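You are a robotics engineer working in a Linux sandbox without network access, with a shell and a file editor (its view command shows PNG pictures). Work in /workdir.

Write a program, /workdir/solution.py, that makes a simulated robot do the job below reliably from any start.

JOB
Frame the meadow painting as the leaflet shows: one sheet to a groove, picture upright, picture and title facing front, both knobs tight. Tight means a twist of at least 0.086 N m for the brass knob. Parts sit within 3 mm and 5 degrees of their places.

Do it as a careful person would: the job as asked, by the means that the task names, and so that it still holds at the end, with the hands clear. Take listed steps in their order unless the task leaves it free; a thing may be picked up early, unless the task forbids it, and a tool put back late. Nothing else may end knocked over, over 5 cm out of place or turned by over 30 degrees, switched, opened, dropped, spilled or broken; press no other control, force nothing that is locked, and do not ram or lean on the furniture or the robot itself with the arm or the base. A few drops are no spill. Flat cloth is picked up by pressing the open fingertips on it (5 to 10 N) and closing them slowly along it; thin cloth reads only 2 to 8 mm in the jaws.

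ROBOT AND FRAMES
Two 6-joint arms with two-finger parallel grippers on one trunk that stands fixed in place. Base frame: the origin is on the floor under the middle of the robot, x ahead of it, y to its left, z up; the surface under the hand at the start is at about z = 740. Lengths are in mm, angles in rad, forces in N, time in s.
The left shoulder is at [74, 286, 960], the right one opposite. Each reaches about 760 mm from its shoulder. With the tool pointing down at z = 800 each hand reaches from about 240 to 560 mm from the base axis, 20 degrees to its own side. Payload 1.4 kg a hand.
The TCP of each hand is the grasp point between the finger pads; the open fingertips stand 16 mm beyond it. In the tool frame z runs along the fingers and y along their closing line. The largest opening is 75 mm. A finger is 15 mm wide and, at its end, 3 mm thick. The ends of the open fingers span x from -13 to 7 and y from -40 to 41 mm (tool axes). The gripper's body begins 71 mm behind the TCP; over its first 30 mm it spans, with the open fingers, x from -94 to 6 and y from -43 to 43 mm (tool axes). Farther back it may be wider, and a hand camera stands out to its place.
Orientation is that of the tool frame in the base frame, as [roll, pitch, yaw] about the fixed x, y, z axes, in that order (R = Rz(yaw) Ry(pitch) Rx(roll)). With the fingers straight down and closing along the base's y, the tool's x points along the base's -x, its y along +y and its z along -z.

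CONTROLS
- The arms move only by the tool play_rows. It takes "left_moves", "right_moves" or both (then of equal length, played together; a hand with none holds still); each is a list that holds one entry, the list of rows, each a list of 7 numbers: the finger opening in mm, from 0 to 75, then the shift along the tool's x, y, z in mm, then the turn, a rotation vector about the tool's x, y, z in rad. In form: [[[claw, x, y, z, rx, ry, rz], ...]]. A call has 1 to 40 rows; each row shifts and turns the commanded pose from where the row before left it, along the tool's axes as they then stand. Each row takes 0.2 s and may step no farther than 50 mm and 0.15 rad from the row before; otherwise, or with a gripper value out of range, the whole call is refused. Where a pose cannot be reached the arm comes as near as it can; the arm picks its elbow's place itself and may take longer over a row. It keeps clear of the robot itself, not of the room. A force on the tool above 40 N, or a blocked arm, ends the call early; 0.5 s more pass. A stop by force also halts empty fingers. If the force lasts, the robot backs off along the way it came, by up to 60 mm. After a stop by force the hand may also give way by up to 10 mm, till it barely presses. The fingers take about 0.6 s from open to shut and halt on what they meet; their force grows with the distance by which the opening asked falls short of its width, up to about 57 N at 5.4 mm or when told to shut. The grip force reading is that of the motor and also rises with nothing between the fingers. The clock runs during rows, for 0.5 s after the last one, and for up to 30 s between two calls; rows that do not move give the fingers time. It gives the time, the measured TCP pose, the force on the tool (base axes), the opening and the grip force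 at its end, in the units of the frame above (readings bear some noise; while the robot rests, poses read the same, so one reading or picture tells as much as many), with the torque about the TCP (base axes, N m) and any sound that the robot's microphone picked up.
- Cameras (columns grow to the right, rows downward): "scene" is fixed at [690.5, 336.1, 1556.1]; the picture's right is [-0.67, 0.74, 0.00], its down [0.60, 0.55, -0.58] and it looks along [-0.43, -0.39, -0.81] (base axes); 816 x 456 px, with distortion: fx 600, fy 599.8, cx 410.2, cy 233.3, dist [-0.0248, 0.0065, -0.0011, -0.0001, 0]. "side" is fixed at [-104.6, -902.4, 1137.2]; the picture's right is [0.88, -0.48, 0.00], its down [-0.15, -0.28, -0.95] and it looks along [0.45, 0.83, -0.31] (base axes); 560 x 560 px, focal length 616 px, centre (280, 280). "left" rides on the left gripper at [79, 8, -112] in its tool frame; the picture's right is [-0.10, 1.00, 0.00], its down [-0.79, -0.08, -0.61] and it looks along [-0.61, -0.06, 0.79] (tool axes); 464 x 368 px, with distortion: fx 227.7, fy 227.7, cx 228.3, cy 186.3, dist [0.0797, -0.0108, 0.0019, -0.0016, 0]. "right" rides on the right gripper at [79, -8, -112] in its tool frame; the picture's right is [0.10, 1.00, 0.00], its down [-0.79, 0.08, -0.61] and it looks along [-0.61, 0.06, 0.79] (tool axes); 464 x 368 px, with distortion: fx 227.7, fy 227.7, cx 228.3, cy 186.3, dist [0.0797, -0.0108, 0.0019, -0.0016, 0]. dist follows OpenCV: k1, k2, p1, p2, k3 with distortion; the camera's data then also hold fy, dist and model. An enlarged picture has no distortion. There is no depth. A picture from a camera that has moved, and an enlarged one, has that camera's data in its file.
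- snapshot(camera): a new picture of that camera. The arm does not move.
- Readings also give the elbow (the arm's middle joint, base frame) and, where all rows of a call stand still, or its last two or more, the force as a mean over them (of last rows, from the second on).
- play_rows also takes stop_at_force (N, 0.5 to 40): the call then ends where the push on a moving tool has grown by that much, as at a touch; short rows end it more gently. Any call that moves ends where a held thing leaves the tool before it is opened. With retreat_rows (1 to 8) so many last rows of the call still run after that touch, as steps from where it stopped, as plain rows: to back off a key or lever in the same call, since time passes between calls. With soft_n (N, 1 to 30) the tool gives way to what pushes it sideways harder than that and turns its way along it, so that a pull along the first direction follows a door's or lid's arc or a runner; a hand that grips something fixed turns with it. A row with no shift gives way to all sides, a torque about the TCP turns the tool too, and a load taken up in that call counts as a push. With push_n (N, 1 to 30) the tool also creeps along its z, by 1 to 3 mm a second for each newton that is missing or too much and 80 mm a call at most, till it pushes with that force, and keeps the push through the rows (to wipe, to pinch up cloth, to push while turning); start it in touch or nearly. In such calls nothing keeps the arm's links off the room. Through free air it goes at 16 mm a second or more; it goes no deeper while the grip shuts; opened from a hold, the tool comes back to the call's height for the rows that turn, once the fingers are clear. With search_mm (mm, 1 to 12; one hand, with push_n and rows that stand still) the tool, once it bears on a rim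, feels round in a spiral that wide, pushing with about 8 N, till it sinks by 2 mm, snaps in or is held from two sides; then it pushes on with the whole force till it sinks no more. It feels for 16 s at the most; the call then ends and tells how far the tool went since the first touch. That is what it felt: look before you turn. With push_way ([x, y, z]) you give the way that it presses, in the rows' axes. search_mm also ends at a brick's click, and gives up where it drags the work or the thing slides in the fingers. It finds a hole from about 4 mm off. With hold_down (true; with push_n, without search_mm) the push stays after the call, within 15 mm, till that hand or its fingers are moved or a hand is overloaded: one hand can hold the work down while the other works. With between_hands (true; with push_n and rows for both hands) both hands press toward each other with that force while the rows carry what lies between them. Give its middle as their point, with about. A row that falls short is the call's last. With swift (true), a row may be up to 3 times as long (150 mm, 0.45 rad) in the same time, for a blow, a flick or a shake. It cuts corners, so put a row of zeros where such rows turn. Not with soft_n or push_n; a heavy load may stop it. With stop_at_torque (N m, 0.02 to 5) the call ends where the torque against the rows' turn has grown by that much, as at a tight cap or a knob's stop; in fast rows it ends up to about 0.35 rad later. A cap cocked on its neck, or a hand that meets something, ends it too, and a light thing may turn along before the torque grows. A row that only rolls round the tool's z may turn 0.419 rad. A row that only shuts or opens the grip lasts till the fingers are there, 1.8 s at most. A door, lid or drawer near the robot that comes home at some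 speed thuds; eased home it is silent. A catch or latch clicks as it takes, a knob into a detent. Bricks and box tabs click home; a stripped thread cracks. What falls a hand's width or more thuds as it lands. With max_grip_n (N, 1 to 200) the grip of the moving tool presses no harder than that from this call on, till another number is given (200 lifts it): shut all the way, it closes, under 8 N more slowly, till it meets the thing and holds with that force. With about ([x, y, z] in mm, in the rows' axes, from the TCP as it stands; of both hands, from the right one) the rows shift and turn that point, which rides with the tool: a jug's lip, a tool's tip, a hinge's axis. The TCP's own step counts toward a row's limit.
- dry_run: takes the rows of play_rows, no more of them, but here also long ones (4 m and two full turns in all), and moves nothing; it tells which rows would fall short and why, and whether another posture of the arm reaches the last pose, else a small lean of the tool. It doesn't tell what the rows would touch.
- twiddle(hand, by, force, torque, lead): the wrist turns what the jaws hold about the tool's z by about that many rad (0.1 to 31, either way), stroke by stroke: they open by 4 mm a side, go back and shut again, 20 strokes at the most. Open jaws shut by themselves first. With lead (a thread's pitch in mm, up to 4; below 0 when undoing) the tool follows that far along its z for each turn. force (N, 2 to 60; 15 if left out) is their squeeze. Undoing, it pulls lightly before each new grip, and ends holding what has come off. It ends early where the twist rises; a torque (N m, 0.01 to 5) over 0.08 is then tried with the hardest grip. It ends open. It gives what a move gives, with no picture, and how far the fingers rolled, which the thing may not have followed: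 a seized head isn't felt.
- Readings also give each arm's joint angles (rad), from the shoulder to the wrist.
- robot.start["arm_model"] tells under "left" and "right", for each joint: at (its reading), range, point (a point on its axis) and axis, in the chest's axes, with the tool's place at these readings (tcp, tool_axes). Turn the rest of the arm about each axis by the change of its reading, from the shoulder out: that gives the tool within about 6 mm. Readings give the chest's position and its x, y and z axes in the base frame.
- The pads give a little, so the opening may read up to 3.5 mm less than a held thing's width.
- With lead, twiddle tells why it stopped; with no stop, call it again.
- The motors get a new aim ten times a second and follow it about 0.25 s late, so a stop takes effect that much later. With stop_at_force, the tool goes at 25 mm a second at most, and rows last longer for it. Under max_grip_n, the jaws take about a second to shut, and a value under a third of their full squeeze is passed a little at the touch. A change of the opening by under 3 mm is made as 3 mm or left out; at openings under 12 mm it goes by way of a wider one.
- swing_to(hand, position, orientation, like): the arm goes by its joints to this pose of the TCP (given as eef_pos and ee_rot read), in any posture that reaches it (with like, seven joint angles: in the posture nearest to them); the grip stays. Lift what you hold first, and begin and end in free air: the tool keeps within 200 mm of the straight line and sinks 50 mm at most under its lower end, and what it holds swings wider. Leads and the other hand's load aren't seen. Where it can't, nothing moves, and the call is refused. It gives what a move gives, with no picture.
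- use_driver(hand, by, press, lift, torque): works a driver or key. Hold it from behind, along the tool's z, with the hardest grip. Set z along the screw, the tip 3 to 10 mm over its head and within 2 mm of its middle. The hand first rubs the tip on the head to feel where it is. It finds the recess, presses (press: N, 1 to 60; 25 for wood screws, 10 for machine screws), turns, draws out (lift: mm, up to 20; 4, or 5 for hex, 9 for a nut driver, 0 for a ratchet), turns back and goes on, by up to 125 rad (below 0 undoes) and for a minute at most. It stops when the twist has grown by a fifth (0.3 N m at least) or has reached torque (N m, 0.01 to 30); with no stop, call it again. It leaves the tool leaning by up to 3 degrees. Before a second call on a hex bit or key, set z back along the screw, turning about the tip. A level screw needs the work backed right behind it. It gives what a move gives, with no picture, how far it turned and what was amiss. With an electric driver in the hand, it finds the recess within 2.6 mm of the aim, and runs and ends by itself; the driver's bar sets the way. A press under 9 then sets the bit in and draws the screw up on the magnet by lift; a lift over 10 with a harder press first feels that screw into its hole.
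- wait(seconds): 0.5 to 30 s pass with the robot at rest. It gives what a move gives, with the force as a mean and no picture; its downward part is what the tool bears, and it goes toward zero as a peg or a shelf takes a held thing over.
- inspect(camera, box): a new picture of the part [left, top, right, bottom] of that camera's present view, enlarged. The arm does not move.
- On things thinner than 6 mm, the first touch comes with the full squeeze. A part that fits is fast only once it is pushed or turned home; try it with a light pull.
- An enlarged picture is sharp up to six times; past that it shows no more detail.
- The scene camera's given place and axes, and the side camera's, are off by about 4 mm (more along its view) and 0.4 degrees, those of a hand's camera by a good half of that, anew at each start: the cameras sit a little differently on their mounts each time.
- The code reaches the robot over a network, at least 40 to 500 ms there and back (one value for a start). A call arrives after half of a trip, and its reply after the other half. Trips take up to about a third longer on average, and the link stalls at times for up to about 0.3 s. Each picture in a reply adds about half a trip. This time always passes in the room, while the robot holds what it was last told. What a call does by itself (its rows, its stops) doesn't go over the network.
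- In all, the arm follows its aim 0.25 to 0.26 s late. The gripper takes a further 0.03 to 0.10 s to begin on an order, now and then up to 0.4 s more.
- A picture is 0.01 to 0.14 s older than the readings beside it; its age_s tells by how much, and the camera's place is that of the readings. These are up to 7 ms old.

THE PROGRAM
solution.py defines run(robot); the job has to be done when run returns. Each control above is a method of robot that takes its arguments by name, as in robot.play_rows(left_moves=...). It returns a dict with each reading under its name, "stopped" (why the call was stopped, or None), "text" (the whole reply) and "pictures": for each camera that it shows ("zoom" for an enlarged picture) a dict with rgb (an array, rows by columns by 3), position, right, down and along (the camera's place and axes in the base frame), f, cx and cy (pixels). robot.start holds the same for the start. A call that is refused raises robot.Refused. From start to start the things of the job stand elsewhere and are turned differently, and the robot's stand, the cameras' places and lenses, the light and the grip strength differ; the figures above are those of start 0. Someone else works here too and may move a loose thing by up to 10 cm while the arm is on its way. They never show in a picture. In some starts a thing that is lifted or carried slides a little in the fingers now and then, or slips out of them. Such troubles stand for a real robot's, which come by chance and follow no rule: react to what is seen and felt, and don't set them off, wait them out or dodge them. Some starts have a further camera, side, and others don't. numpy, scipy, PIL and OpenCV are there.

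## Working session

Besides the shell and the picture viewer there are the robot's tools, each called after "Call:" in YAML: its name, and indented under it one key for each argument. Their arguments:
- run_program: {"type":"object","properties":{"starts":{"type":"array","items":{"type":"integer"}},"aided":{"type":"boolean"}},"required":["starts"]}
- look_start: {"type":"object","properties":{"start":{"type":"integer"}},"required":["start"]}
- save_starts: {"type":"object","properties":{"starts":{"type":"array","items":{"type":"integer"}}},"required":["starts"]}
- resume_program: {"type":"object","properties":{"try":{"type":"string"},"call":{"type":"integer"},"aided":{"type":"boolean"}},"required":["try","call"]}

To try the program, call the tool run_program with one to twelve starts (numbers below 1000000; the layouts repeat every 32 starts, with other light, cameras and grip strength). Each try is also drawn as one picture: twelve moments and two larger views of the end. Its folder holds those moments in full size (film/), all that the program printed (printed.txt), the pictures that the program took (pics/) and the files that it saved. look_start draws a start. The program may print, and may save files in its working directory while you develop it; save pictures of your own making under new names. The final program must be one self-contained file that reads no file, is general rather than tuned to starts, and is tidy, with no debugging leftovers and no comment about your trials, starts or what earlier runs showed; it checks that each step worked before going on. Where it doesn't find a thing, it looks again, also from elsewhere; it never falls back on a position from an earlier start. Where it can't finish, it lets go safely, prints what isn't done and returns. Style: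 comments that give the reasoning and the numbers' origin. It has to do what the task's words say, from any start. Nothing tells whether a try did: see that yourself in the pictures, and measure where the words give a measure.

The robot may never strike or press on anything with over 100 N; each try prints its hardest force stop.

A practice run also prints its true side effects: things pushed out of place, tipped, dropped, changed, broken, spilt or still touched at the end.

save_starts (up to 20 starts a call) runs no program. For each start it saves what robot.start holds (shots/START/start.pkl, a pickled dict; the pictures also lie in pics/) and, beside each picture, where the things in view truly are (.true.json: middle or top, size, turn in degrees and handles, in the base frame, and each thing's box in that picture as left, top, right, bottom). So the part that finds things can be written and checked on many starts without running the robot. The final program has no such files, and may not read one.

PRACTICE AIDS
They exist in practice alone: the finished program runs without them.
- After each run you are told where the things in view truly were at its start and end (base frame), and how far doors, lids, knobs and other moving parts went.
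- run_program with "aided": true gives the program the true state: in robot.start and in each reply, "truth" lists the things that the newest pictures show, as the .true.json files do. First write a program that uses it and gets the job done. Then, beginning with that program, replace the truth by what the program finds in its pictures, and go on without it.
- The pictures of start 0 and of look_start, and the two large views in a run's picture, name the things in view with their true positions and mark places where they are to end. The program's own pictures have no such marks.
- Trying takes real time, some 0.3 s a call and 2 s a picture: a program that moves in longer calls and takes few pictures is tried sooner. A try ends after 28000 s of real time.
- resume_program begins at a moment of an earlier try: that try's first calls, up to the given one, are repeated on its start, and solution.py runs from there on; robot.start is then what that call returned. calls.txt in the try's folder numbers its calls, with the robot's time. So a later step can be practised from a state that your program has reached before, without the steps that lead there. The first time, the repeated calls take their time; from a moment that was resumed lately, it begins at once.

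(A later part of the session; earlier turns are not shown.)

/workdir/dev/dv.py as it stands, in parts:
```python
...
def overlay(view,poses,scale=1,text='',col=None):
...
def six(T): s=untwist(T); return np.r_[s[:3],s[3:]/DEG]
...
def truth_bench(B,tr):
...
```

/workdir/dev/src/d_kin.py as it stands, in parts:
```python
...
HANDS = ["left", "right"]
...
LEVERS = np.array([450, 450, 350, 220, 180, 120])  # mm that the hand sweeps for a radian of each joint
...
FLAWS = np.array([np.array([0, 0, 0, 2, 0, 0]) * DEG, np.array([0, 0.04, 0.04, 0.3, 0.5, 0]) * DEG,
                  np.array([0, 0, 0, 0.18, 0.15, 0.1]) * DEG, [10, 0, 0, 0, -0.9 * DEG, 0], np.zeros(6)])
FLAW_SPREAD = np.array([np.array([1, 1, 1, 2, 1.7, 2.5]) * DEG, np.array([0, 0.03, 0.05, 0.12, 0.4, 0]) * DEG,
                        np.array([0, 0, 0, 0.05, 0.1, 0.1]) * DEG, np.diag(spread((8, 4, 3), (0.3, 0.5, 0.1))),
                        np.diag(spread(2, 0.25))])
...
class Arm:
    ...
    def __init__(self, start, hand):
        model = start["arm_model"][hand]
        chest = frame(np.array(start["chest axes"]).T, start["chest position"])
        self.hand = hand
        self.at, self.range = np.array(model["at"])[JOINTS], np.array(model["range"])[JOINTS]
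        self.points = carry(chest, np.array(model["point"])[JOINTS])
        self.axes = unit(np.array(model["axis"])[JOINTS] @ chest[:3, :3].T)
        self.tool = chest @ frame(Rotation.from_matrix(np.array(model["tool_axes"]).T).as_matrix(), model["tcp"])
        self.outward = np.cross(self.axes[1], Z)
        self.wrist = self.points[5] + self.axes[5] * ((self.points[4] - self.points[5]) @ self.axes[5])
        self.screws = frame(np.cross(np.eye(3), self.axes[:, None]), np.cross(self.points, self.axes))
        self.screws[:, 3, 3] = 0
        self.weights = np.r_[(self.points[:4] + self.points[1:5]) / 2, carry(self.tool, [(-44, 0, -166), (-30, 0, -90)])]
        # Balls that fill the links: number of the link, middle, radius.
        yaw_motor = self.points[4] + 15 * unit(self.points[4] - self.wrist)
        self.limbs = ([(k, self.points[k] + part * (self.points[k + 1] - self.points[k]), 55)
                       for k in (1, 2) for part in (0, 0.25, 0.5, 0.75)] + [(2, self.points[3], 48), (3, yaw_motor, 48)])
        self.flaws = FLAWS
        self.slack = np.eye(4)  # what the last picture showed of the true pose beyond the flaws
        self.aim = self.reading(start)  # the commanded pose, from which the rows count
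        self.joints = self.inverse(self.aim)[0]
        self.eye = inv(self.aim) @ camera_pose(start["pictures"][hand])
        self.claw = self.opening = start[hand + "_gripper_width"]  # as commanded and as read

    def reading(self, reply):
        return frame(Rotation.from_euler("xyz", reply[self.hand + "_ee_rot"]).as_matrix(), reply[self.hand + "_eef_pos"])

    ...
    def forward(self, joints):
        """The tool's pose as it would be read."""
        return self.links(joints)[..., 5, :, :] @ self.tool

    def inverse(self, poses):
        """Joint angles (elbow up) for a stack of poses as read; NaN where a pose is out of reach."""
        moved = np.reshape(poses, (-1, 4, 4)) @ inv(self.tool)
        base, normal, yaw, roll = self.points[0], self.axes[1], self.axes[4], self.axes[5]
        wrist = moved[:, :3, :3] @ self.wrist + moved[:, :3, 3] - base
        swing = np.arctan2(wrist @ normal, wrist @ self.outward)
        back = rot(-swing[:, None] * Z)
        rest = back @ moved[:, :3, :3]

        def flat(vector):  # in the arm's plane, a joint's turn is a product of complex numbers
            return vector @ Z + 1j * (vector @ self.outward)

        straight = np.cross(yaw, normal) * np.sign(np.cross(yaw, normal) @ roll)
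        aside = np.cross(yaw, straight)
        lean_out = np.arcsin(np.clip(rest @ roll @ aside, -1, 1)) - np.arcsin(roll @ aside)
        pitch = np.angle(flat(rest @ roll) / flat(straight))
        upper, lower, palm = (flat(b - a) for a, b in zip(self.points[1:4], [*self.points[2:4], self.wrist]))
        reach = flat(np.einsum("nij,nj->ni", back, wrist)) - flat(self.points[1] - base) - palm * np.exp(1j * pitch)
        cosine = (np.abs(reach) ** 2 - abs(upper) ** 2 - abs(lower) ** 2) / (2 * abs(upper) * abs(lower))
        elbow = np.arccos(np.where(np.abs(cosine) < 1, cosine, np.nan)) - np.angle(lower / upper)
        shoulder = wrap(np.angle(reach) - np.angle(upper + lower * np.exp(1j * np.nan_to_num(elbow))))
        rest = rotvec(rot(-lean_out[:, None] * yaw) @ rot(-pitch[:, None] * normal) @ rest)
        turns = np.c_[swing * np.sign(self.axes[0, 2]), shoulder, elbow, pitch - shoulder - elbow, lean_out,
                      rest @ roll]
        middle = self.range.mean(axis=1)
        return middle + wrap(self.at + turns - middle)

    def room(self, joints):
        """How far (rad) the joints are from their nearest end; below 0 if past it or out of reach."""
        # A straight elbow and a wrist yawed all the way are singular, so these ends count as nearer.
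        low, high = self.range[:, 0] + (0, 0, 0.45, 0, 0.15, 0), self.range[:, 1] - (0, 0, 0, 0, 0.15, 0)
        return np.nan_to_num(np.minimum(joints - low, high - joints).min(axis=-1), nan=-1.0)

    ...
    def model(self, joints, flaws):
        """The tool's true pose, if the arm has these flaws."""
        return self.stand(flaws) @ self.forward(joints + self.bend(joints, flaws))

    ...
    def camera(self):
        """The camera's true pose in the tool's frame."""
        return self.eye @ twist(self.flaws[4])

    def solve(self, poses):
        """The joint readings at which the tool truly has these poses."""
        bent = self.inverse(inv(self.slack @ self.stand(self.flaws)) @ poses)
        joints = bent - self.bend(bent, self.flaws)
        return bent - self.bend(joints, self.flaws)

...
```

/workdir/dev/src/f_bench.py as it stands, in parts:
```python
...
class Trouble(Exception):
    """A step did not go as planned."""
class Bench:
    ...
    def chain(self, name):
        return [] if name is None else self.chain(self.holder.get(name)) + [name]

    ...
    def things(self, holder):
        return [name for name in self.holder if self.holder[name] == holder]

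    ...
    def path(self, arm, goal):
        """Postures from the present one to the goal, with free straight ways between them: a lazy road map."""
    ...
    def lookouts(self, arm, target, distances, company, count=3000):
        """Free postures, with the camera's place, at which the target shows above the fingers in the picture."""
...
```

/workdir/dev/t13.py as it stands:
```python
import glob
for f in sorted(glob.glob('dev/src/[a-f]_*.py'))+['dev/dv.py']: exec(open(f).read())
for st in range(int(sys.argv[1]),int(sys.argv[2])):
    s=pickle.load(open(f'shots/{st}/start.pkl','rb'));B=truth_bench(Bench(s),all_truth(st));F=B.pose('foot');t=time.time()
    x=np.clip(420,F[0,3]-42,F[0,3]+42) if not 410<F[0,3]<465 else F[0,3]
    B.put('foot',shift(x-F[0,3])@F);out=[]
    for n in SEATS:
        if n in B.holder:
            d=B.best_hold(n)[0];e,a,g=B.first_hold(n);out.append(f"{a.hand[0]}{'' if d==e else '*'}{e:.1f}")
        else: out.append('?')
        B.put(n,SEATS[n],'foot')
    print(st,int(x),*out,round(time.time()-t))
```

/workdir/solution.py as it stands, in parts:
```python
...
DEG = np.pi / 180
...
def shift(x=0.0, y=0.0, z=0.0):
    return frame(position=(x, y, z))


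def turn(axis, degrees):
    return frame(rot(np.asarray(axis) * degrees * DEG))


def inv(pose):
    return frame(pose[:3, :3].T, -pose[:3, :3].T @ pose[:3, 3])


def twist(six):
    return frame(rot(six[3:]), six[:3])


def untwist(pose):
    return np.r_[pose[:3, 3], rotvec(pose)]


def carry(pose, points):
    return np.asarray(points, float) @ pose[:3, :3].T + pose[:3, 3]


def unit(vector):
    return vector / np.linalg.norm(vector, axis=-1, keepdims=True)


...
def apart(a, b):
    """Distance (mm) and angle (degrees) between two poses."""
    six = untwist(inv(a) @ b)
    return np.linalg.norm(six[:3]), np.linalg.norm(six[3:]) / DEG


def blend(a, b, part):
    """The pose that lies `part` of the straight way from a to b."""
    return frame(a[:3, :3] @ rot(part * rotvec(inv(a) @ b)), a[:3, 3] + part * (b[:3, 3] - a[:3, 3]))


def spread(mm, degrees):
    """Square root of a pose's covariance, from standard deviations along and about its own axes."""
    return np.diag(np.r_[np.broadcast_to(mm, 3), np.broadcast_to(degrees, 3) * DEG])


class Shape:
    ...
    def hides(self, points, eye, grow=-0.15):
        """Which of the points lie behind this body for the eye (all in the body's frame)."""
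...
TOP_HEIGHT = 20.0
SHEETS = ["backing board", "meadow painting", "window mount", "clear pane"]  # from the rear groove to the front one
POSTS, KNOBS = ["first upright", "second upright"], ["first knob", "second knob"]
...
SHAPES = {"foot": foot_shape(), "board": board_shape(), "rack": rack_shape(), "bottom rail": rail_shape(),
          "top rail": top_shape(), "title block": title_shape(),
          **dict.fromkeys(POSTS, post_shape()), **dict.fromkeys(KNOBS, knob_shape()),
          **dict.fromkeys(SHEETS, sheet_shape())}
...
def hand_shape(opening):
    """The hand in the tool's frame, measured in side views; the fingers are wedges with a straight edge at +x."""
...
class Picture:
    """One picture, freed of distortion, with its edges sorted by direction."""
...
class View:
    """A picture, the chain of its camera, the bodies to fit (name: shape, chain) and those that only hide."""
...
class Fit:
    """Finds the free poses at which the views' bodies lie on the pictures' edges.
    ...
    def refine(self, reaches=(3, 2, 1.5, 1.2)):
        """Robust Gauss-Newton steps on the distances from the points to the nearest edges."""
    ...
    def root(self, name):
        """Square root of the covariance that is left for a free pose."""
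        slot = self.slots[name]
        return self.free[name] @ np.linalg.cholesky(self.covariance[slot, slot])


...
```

```bash
cd /workdir
python - <<'EOF'
s=open('/workdir/dev/src/d_kin.py').read()
s=s.replace('''        self.joints = self.inverse(self.aim)[0]
''','''        self.joints = self.goal = self.inverse(self.aim)[0]  # as read and as last asked for
        self.trim = np.zeros(3)  # added to the command, against the joints' softness and friction
''')
open('/workdir/dev/src/d_kin.py','w').write(s)
EOF
cat > dev/src/g_worker.py <<'EOF'


# ---------------------------------------------------------------------------
# Moving and looking
# ---------------------------------------------------------------------------

HAND_DOUBT = spread(0.7, 0.15)  # what the fitted flaws leave of a hand's error
DOWN = turn(Y, 180)
PARKED = {"left": shift(235, 400, 1015) @ DOWN, "right": shift(235, -430, 1015) @ DOWN}


def lying(mm, degrees):
    """The doubt about a thing that stands on the table."""
    return spread((mm, mm, 0), (0, 0, degrees))


class Worker(Bench):
    """The bench together with the robot that works on it."""

    def __init__(self, robot):
        super().__init__(robot.start)
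        self.robot, self.reply = robot, robot.start

    def note(self, reply):
        self.reply = reply
        for hand, arm in self.arms.items():
            arm.joints, arm.opening = arm.inverse(arm.reading(reply))[0], round(reply[hand + "_gripper_width"])

    def play(self, arm, aims, **limits):
        """Command these poses, a row each."""
        for first in range(0, len(aims), 40):
            chunk = aims[first:first + 40]
            steps = untwist(inv(np.r_[[arm.aim], chunk[:-1]]) @ chunk)
            rows = [[float(arm.claw), *step] for step in steps.tolist()]
            self.note(self.robot.play_rows(**{arm.hand + "_moves": [rows]}, **limits))
            arm.aim = chunk[-1]
            if self.reply["stopped"] or apart(arm.aim, arm.reading(self.reply))[0] > 30:
                arm.aim, arm.goal, arm.trim = arm.reading(self.reply), arm.joints, np.zeros(3)
                raise Trouble(f"the {arm.hand} hand was stopped: {self.reply['stopped'] or 'it fell short'}")

    def follow(self, arm, postures, stride=32.0, **limits):
        """Go through the postures in rows of `stride` mm at most, and of 0.13 rad, which is near the limit."""
        way = [arm.inverse(arm.aim)[0]]
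        for posture in postures:
            fine = arm.forward(np.linspace(way[-1], posture, 9))
            steps = untwist(inv(fine[:-1]) @ fine[1:]) * 8
            rows = max(np.linalg.norm(steps[:, :3], axis=1).max() / stride,
                       np.linalg.norm(steps[:, 3:], axis=1).max() / min(0.13, stride / 100))
            way += list(np.linspace(way[-1], posture, int(rows) + 2)[1:])
        self.play(arm, arm.forward(np.array(way[1:])), **limits)

    def glide(self, arm, *poses, stride=10.0, **limits):
        """Take the tool along straight lines through these true poses."""
        way = [arm.pose(arm.goal)]
        for pose in poses:
            far, angle = apart(way[-1], pose)
            count = int(max(far / stride, angle / 5)) + 1
            way += [blend(way[-1], pose, (k + 1) / count) for k in range(count)][:]
        postures = arm.solve(shift(*arm.trim) @ np.array(way[1:]))
        if arm.room(postures).min() < -0.02:
            raise Trouble(f"the {arm.hand} hand cannot reach there")
        arm.goal = arm.solve(poses[-1])[0]
        self.follow(arm, postures, 1.5 * stride, **limits)

    def settle(self, arm, pose, tolerance, point=(0, 0, 0)):
        """Glide to the pose and trim the command till the readings put that point of the tool where it belongs."""
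        for _ in range(7):
            self.glide(arm, pose)
            miss = carry(pose, point) - carry(arm.pose(), point)
            if np.linalg.norm(miss) < tolerance:
                return
            # The joints stick and slip by about a millimetre, so the whole miss would overshoot.
            arm.trim = np.clip(arm.trim + 0.7 * miss, -10, 10)

    def travel(self, arm, posture):
        """Go to a posture round all things. The other hand is sent home if it is in the way."""
        other = self.other(arm)
        route = self.path(arm, posture)
        if route is None and not self.things(other.hand):
            self.park(other)
            route = self.path(arm, posture)
        if route is None:
            raise Trouble(f"no free way for the {arm.hand} hand")
        arm.slack, arm.trim, arm.goal = np.eye(4), np.zeros(3), posture
        # The arm trails its command and would cut corners, so it rests for a row at each.
        self.follow(arm, np.repeat(route[1:], 2, axis=0))

    def park(self, arm):
        home = arm.inverse(PARKED[arm.hand])[0]
        if np.abs(home - arm.joints).max() > 0.05:
            route = self.path(arm, home)
            if route is None:
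                raise Trouble(f"no free way home for the {arm.hand} hand")
            arm.slack, arm.trim, arm.goal = np.eye(4), np.zeros(3), home
            self.follow(arm, np.repeat(route[1:], 2, axis=0))

    def make_way(self, arm, tools):
        """Send the other hand home if it is near any of these poses of the tool."""
        other = self.other(arm)
        postures = arm.solve(np.array(tools))
        if arm.room(postures).min() < 0:
            raise Trouble(f"the {arm.hand} hand cannot reach there")
        mine, theirs = self.company(arm, postures), self.company(other)
        if (cdist(mine[0], theirs[0]) - mine[1][:, None] - theirs[1]).min() < 25:
            self.park(other)

    def set_claw(self, arm, opening, rows=4, **limits):
        arm.claw = opening
        self.play(arm, np.array([arm.aim] * rows), **limits)

    # Looking -----------------------------------------------------------------

    def picture(self, arm, focus=None):
        """A picture from the arm's camera, enlarged on the points of the focus if they fill little of it."""
        data, box = self.robot.start["pictures"][arm.hand], None
        if focus is not None:
            seen, size = carry(inv(arm.pose() @ arm.camera()), focus), np.array(data["rgb"].shape[1::-1])
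            pixels = (data["cx"], data["cy"]) + data["f"] * seen[:, :2] / np.maximum(seen[:, 2:], 1)
            low, high = np.clip(pixels.min(axis=0) - 12, 0, size), np.clip(pixels.max(axis=0) + 12, 0, size)
            # Past four times, the edges are wider than the fit's reach.
            half = size * np.clip(((high - low) / size).max(), 0.25, 1) / 2
            middle = np.clip((low + high) / 2, half, size - half)
            box = [int(edge) for edge in (*(middle - half), *(middle + half))] if half[0] < 0.42 * size[0] else None
        if box:
            picture = Picture(self.robot.inspect(camera=arm.hand, box=box)["pictures"]["zoom"])
        else:
            picture = Picture(self.robot.snapshot(camera=arm.hand)["pictures"][arm.hand])
        # The arm creeps on after a move; the picture's own place is the newest reading.
        arm.joints = arm.inverse(picture.pose @ inv(arm.eye))[0]
        return picture

    def view(self, arm, picture, names):
        bodies = {name: (SHAPES[name], self.chain(name)) for name in names}
        screens = [(SHAPES[name], self.chain(name)) for name in self.holder if name not in bodies and name != "clear pane"]
        screens += [(hand_shape(each.opening), [each.hand]) for each in self.arms.values()]
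        return View(picture, [arm.hand, arm.camera()], bodies, screens)

    def all_poses(self):
        return {**self.poses, **{hand: arm.pose() for hand, arm in self.arms.items()}}

    def look(self, arms, doubts, focus=None, beside=()):
        """Fit the doubted things, and those `beside` them, to new pictures. Nothing is taken over yet."""
        views = [self.view(arm, self.picture(arm, focus), [*doubts, *beside]) for arm in arms]
        return Fit(self.all_poses(), {**doubts, **{arm.hand: HAND_DOUBT for arm in arms}}, views).solve()

    def believe(self, fit):
        for name in fit.free:
            if name in HANDS:
                arm = self.arms[name]
                arm.slack = fit[name] @ inv(fit.prior[name]) @ arm.slack
            else:
                self.poses[name] = fit[name]

    def watch(self, arm, points, company=None, across=None, distances=(170, 260)):
        """Take the arm's camera to where it sees most of the points; best with the direction `across` in the picture."""
        target = points.mean(axis=0)
        joints, eyes = self.lookouts(arm, target, distances, company or self.company(self.other(arm)))
        if not len(joints):
            return False
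        sights = unit(target - eyes)
        worth = -np.linalg.norm((joints - arm.joints) * LEVERS, axis=1) / 1500 - np.linalg.norm(target - eyes, axis=1) / 400
        # Steep views show no heights, flat ones no holes.
        worth -= np.abs(sights[:, 2] + 0.65) + (0 if across is None else np.abs(sights @ across))
        best = np.argsort(-worth)[:40]
        screens = [entry for name, entry in self.screens(arm).items() if name != arm.hand]
        for k in best:
            hidden = np.any([shape.hides(carry(inv(pose), points), carry(inv(pose), eyes[k])) for shape, pose in screens], axis=0)
            worth[k] -= 2 * hidden.mean()
        self.travel(arm, joints[best[worth[best].argmax()]])
        return True

    # Finding the arms' flaws -------------------------------------------------

    def survey(self, views=9):
        """Look at the three large things from postures that differ as much as they can, and fit the flaws to that."""
        bases, sightings = ("foot", "board", "rack"), []
        self.margin = 35.0  # until then the hands may be 5 degrees and 20 mm from their readings
        for arm in self.arms.values():
            company = self.company(self.other(arm))
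            choice = np.concatenate([self.lookouts(arm, self.pose(base)[:3, 3], (210, 380), company)[0] for base in bases])
            been = [arm.joints]
            while len(been) <= views and len(choice):
                novelty = cdist(choice, been).min(axis=1)
                # The first looks stay close to home, while little is known.
                pick = novelty.argmin() if len(been) == 1 else np.argsort(-novelty)[len(choice) // (4 * len(been))]
                posture, choice = choice[pick], np.delete(choice, pick, axis=0)
                if self.path(arm, posture) is None:
                    continue
                self.travel(arm, posture)
                been.append(posture)
                sightings += self.sight(arm, bases, spread(9, 3) if sum(s[0] is arm for s in sightings) < 6 else spread(3, 1))
                self.fit_flaws(bases, sightings)
            self.park(arm)
            if sum(s[0] is arm for s in sightings) < 6:
                raise Trouble(f"the {arm.hand} camera did not recognise the bench")
        self.margin = 12.0

    def family(self, base):
        """A thing and the parts on it that show firm edges; the sheets lean in their slots."""
        return [base] + [name for name in self.things(base) if name not in SHEETS]

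    def sight(self, arm, bases, doubt):
        """For each large thing in a new picture: arm, joints, its name, the camera's pose from it, and that pose's weight."""
        picture, sightings = self.picture(arm), []
        view = self.view(arm, picture, [name for base in bases for name in self.family(base)])
        whole = Fit(self.all_poses(), {arm.hand: doubt, **dict.fromkeys(bases, lying(2, 0.7))}, [view]).solve()
        for base in bases:
            fit = Fit(whole.poses(), {arm.hand: spread(5, 1.5)}, [self.view(arm, picture, self.family(base))]).refine()
            if sum(fit.count.values()) > 45 and fit.support[base] > 0.4:
                covariance = fit.root(arm.hand) @ fit.root(arm.hand).T + spread(0.3, 0.07) ** 2
                sightings.append((arm, arm.joints, base, inv(fit[base]) @ fit[arm.hand] @ arm.camera(),
                                  np.linalg.inv(np.linalg.cholesky(covariance))))
        return sightings

    def fit_flaws(self, bases, sightings):
        """Least squares on both arms' flaws and the places of the large things."""
        if not sightings:
            return
        size, loose = FLAWS.size, lying(8, 3)[:, [0, 1, 5]]

        def unpack(z):
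            flaws = {hand: FLAWS + FLAW_SPREAD * z[k * size:(k + 1) * size].reshape(FLAWS.shape) for k, hand in enumerate(HANDS)}
            return flaws, {base: self.poses[base] @ twist(loose @ part) for base, part in zip(bases, z[2 * size:].reshape(-1, 3))}

        def misses(z):
            (flaws, poses), found = unpack(z), [z]
            for hand, arm in self.arms.items():
                mine = [s[1:] for s in sightings if s[0] is arm]
                if mine:
                    joints, names, cameras, weights = zip(*mine)
                    seen = np.array([poses[name] for name in names]) @ np.array(cameras) @ inv(arm.eye @ twist(flaws[hand][4]))
                    miss = np.einsum("nij,nj->ni", weights, untwist(inv(seen) @ arm.model(np.array(joints), flaws[hand])))
                    # A wrong sighting, or one of a thing that was moved, loses its say.
                    found.append((miss / (1 + (miss ** 2).sum(axis=1, keepdims=True) / 15) ** 0.35).ravel())
            return np.concatenate(found)

        known = [np.divide(arm.flaws - FLAWS, FLAW_SPREAD, out=np.zeros_like(FLAWS), where=FLAW_SPREAD > 0) for arm in self.arms.values()]
        flaws, poses = unpack(least_squares(misses, np.r_[np.ravel(known), np.zeros(3 * len(bases))], max_nfev=12).x)
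        self.poses.update(poses)
        for hand, arm in self.arms.items():
            arm.flaws = flaws[hand]
EOF
python - <<'EOF'
s=open('/workdir/dev/src/g_worker.py').read()
s=s.replace("way += [blend(way[-1], pose, (k + 1) / count) for k in range(count)][:]","way += [blend(way[-1], pose, (k + 1) / count) for k in range(count)]")
open('/workdir/dev/src/g_worker.py','w').write(s)
EOF
cat > dev/hooks.py <<'EOF'
# dev logging by wrapping methods
_LOG=[None,0,0]
def log(*a):
    if _LOG[0] is None: _LOG[0]=open('trace.txt','w')
    print(*[f'{x:.2f}' if isinstance(x,float) else x for x in a],file=_LOG[0],flush=True)
def save_fit(fit,tag):
    ims=[overlay(v,fit.poses(),1.5,tag) for v in fit.views];h=max(i.shape[0] for i in ims)
    im=np.hstack([np.pad(i,((0,h-i.shape[0]),(0,0),(0,0))) for i in ims]);_LOG[1]+=1
    cv2.imwrite(f'L{_LOG[1]:03d}.jpg',im[...,::-1],[1,88])
    log(f'  L{_LOG[1]:03d}',tag,*[f"{n}:{fit.count[n]}/{fit.support[n]:.2f}" for n in fit.count if n in fit.free or len(fit.count)<3],*[f"{n}{six(inv(fit.prior[n])@fit[n]).round(1).tolist()}".replace(', ',' ') for n in fit.free])
def hook(cls,name,before=None,after=None):
    if not hasattr(cls,name): return
    old=getattr(cls,name)
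    def new(self,*a,**k):
        if before: before(self,*a,**k)
        try: r=old(self,*a,**k)
        except Trouble as e:
            if before: log('  !!',name,e)
            raise
        if after: after(self,r,*a,**k)
        return r
    setattr(cls,name,new)
def brief(x): return x.hand if isinstance(x,Arm) else x if isinstance(x,(str,int,float)) else ('tool'+str(six(x.tools[0]).round().astype(int).tolist()).replace(', ',' ') if isinstance(x,Grasps) and len(x.tools)==1 else '')
class Counter:
    def __init__(s,r): s._r=r;s.start=r.start;s.Refused=r.Refused
    def __getattr__(s,n):
        f=getattr(s._r,n)
        def g(*a,**k):
            _LOG[2]+=1;r=f(*a,**k)
            if r.get('stopped'): log('  STOP',r['stopped'])
            return r
        return g
hook(Worker,'look',after=lambda s,r,arms,doubts,*a,**k:save_fit(r,'+'.join(x.hand[0] for x in arms)))
hook(Worker,'settle',after=lambda s,r,arm,pose,tol,point=(0,0,0):log('  settle',tol,(carry(pose,point)-carry(arm.pose(),point)).round(1),'trim',arm.trim.round(1),f'c{_LOG[2]}'))
def _sight(s,r,arm,bases,doubt):
    log('  sight',arm.hand,*[f"{x[2]}{six(inv(arm.pose()@arm.camera())@s.pose(x[2])@x[3]).round(1).tolist()}".replace(', ',' ') for x in r])
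hook(Worker,'sight',after=_sight)
def _flaws(s,r,*a):
    for a in s.arms.values(): log('flaws',a.hand,(a.flaws[0]/DEG).round(1),a.flaws[3,:3].round(1),(a.flaws[3,3:]/DEG).round(1),a.flaws[4,:3].round(1))
    log('bases',*[six(s.pose(n))[[0,1,5]].round(1) for n in('foot','board','rack')])
hook(Worker,'survey',after=_flaws)
def save_state(W,tag):
    d={k:v for k,v in W.__dict__.items() if k not in('robot','reply')};d['arms']={h:a.__dict__ for h,a in W.arms.items()}
    pickle.dump((d,_LOG[2]),open(f'state_{tag}.pkl','wb'));log('STATE',tag,'call',_LOG[2])
EOF
cat > dev/run1.py <<'EOF'
def run(robot):
    W=Worker(Counter(robot));truth_bench(W,robot.start['truth'])
    W.margin=20
    for a in W.arms.values(): W.park(a)
    W.survey();save_state(W,'survey')
    W.margin=15
    for a in W.arms.values():
        for base in ('foot','board' if a.hand=='right' else 'rack','foot'):
            ch=W.lookouts(a,W.pose(base)[:3,3],(170,220),W.company(W.other(a)))[0]
            for q in ch[:2]:
                W.travel(a,q);W.sight(a,[base],spread(3,1));W.settle(a,shift(0,0,5)@a.pose(),.6,(0,0,100))
        W.park(a)
EOF
cat > dev/mk.sh <<'EOF'
#!/bin/bash
cd /workdir; cat dev/src/[a-z]_*.py dev/dv.py dev/hooks.py ${1:+dev/$1.py} > solution.py; python -m py_compile solution.py
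EOF
chmod +x dev/mk.sh; dev/mk.sh run1
```

```text
(no output)
```

Call:
run_program:
  starts: [0,8]
  aided: true

```text
start 0: the program ran to its end; ended at 255 s after 119 calls; force stops 0; side effects: none; picture: runs/009_start0/film.png
truly, at the start (base frame, mm): frame foot middle [380.0, -136.0, 751.0], turned -88.0 degrees; frame upright middle [427.0, -351.0, 845.0], turned -91.0 degrees; frame upright middle [425.0, -421.0, 845.0], turned -91.0 degrees; bottom rail middle [492.0, -307.0, 755.0], turned 71.0 degrees; top rail middle [304.0, -481.0, 771.0], turned -91.0 degrees; title block middle [203.0, -118.0, 752.0], turned -130.0 degrees; clear pane middle [322.0, 197.0, 823.0], turned -87.0 degrees; window mount middle [325.0, 57.0, 823.0], turned -87.0 degrees; meadow painting middle [424.0, 202.0, 823.0], turned -87.0 degrees; backing board middle [431.0, 62.0, 823.0], turned -87.0 degrees; brass knob middle [303.0, -331.0, 772.0], turned -91.0 degrees; brass knob middle [302.0, -376.0, 772.0], turned -91.0 degrees; sheet rack middle [374.0, 130.0, 755.0], turned -87.0 degrees; frame parts board middle [363.0, -437.0, 750.0], turned -91.0 degrees; frame leaflet middle [635.0, -140.0, 873.0], turned -90.0 degrees
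truly, at the end (base frame, mm): frame foot middle [380.0, -136.0, 751.0], turned -88.0 degrees; frame upright middle [427.0, -351.0, 845.0], turned -91.0 degrees; frame upright middle [425.0, -421.0, 845.0], turned -91.0 degrees; bottom rail middle [492.0, -307.0, 755.0], turned 71.0 degrees; top rail middle [304.0, -481.0, 771.0], turned -91.0 degrees; title block middle [203.0, -118.0, 752.0], turned -130.0 degrees; clear pane middle [322.0, 197.0, 823.0], turned -87.0 degrees; window mount middle [325.0, 57.0, 823.0], turned -87.0 degrees; meadow painting middle [424.0, 202.0, 823.0], turned -87.0 degrees; backing board middle [431.0, 62.0, 823.0], turned -87.0 degrees; brass knob middle [303.0, -331.0, 772.0], turned -91.0 degrees; brass knob middle [302.0, -376.0, 772.0], turned -91.0 degrees; frame parts board middle [363.0, -437.0, 750.0], turned -91.0 degrees; sheet rack middle [374.0, 130.0, 755.0], turned -87.0 degrees

start 8: the program crashed; ended at 0 s after 1 calls; force stops 0; side effects: none; picture: runs/009_start8/film.png
truly, at the start (base frame, mm): frame foot middle [442.0, 3.0, 751.0], turned -101.0 degrees; frame upright middle [477.0, -182.0, 845.0], turned -90.0 degrees; frame upright middle [477.0, -252.0, 845.0], turned -90.0 degrees; bottom rail middle [553.0, -301.0, 755.0], turned -71.0 degrees; top rail middle [357.0, -315.0, 771.0], turned -90.0 degrees; title block middle [270.0, -220.0, 752.0], turned -23.0 degrees; clear pane middle [380.0, 339.0, 823.0], turned -88.0 degrees; window mount middle [381.0, 199.0, 823.0], turned -88.0 degrees; meadow painting middle [482.0, 343.0, 823.0], turned -88.0 degrees; backing board middle [488.0, 203.0, 823.0], turned -88.0 degrees; brass knob middle [353.0, -165.0, 772.0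], turned -90.0 degrees; brass knob middle [353.0, -210.0, 772.0], turned -90.0 degrees; sheet rack middle [432.0, 271.0, 755.0], turned -88.0 degrees; frame parts board middle [415.0, -270.0, 750.0], turned -90.0 degrees; frame leaflet middle [675.0, -11.0, 873.0], turned -90.0 degrees
truly, at the end (base frame, mm): frame foot middle [442.0, 3.0, 751.0], turned -101.0 degrees; frame upright middle [477.0, -182.0, 845.0], turned -90.0 degrees; frame upright middle [477.0, -252.0, 845.0], turned -90.0 degrees; bottom rail middle [553.0, -301.0, 755.0], turned -71.0 degrees; top rail middle [357.0, -315.0, 771.0], turned -90.0 degrees; title block middle [270.0, -220.0, 752.0], turned -23.0 degrees; clear pane middle [380.0, 339.0, 823.0], turned -88.0 degrees; window mount middle [381.0, 199.0, 823.0], turned -88.0 degrees; meadow painting middle [482.0, 343.0, 823.0], turned -88.0 degrees; backing board middle [488.0, 203.0, 823.0], turned -88.0 degrees; brass knob middle [353.0, -165.0, 772.0], turned -90.0 degrees; brass knob middle [353.0, -210.0, 772.0], turned -90.0 degrees; sheet rack middle [432.0, 271.0, 755.0], turned -88.0 degrees; frame parts board middle [415.0, -270.0, 750.0], turned -90.0 degrees; frame leaflet middle [675.0, -11.0, 873.0], turned -90.0 degrees
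Traceback (most recent call last):
  File "solution.py", line 1455, in run
    for a in W.arms.values(): W.park(a)
                              ~~~~~~^^^
  File "solution.py", line 1185, in park
    self.follow(arm, np.repeat(route[1:], 2, axis=0))
    ~~~~~~~~~~~^^^^^^^^^^^^^^^^^^^^^^^^^^^^^^^^^^^^^^
  File "solution.py", line 1140, in follow
    self.play(arm, arm.forward(np.array(way[1:])), **limits)
    ~~~~~~~~~^^^^^^^^^^^^^^^^^^^^^^^^^^^^^^^^^^^^^^^^^^^^^^^
  File "solution.py", line 1125, in play
    self.note(self.robot.play_rows(**{arm.hand + "_moves": [rows]}, **limits))
              ~~~~~~~~~~~~~~~~~~~~^^^^^^^^^^^^^^^^^^^^^^^^^^^^^^^^^^^^^^^^^^^
  File "solution.py", line 1436, in g
    _LOG[2]+=1;r=f(*a,**k)
                 ~^^^^^^^^
Refused: 75.1 is not a number from 0 to 75
```

```bash
cd /workdir && sed -i 's/self.claw = self.opening = start\[hand + "_gripper_width"\]/self.claw = self.opening = min(75, round(start[hand + "_gripper_width"]))/' dev/src/d_kin.py && cat runs/009_start0/trace.txt | cut -c1-170; wc -l dev/src/*.py
```

```text
  sight left foot[-3.5 -5.0 2.5 -1.2 0.8 -3.1] board[-1.3 -3.3 1.9 -1.2 0.6 -2.8] rack[-0.2 -2.9 2.3 -1.1 0.6 -2.8]
  sight left foot[3.4 -1.3 2.0 -0.3 -0.1 0.1] rack[3.1 -0.9 7.5 0.5 0.1 0.0]
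  sight left foot[1.4 0.6 1.1 0.4 -0.1 -0.0] board[-0.1 1.3 0.6 0.3 0.1 0.1]
  sight left foot[0.7 -1.4 -1.1 -0.2 -0.2 -0.1] board[0.6 -1.6 -0.9 -0.0 -0.1 0.0]
  sight left rack[-0.3 -1.7 -0.8 -0.2 0.1 0.2]
  sight left rack[1.1 0.9 -0.0 -0.2 -0.1 -0.1]
  sight left foot[-0.9 0.2 -0.5 -0.0 0.2 -0.1] board[1.3 0.7 0.2 0.1 -0.1 -0.0]
  sight left foot[1.1 -0.4 -0.8 -0.1 -0.2 -0.1] board[1.0 1.0 -0.2 0.1 -0.1 -0.1]
  sight left rack[5.0 -2.5 -0.9 -0.2 -0.7 -0.6]
  sight right foot[1.8 -3.8 -0.8 2.3 -1.0 2.6] board[0.9 -0.8 -0.8 2.8 -1.0 2.6]
  sight right board[1.9 -3.8 -2.5 0.3 -0.0 0.1]
  sight right foot[4.3 0.4 -1.3 -0.6 -0.7 0.1] rack[1.9 -1.7 -1.5 -0.9 -0.4 0.2]
  sight right foot[2.6 2.8 1.7 0.8 -0.7 0.5] rack[-1.5 0.4 5.5 0.3 0.2 0.4]
  sight right foot[1.7 -1.7 1.2 -0.1 -0.5 -0.1] board[-1.1 0.0 1.0 0.2 -0.1 -0.1] rack[-0.6 -0.9 0.1 -0.1 -0.2 -0.0]
  sight right board[-1.0 1.3 -0.7 0.0 0.4 -0.1]
  sight right board[-1.2 -1.2 0.8 -0.0 0.3 -0.0]
  sight right rack[-1.1 0.5 -0.0 -0.2 0.3 0.2]
  sight right foot[-2.2 1.0 -1.0 0.1 0.2 -0.2] rack[-0.2 1.8 -0.7 0.2 -0.1 -0.3]
flaws left [ 0.1  0.3  0.3  1.4 -1.5  1.8] [8.6 2.8 0.8] [ 0.1 -1.  -0. ] [ 0.7 -0.3  2.5]
flaws right [-0.2 -0.3  0.4  4.4  0.7  2.4] [11.6 -2.8 -1.6] [ 0.2 -0.5 -0. ] [-1.4 -3.2 -0.4]
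bases [ 373.2 -139.6    0.9] [ 352.3 -441.    -1.9] [370.5 125.6   2.2]
STATE survey call 42
  sight left foot[1.5 0.4 0.6 0.0 -0.1 -0.1]
  settle 0.60 [-0.4 -0.2  0.1] trim [-1.5 -0.2  2.3] c48
  sight left foot[0.5 -0.2 -0.6 -0.0 -0.1 -0.0]
  settle 0.60 [-0.1  0.3 -0.7] trim [-0.5 -0.8  0.8] c57
  sight left foot[-0.2 0.6 0.5 0.1 0.1 0.0]
  settle 0.60 [0.4 0.1 0.4] trim [-1.9 -0.8  0. ] c63
  sight left foot[-0.0 1.7 1.4 -0.2 0.0 0.2]
  settle 0.60 [ 0.2 -0.6  1.6] trim [-0.8 -1.2  0.2] c72
  sight right foot[-2.1 2.4 0.2 0.6 0.4 0.1]
  settle 0.60 [ 0.2  0.2 -0.2] trim [0. 0. 0.] c76
  sight right foot[-0.4 -0.4 -1.3 0.0 0.1 -0.0]
  settle 0.60 [-0.  -0.5 -0.3] trim [ 0.7 -0.1  1.8] c85
  sight right board[-1.3 -1.8 -0.5 -0.2 0.3 0.0]
  settle 0.60 [-0.1 -0.2 -0.5] trim [ 0.1 -2.2  3.9] c91
  sight right board[0.1 -1.1 -1.0 0.0 -0.0 0.1]
  settle 0.60 [ 0.  -0.1 -0.6] trim [ 1.7 -1.4  1.9] c100
  sight right foot[-1.1 -0.2 -1.1 0.0 0.2 0.2]
  settle 0.60 [ 0.6 -0.   0.8] trim [1.1 0.5 1.2] c109
  sight right foot[0.8 -0.5 -0.0 0.0 -0.2 -0.2]
  settle 0.60 [0.3 0.1 0.1] trim [ 0.6 -0.9  1.2] c118
  198 dev/src/a_geom.py
  123 dev/src/b_shapes.py
  231 dev/src/c_vision.py
  152 dev/src/d_kin.py
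  116 dev/src/e_grasps.py
  270 dev/src/f_bench.py
  241 dev/src/g_worker.py
 1331 total
```

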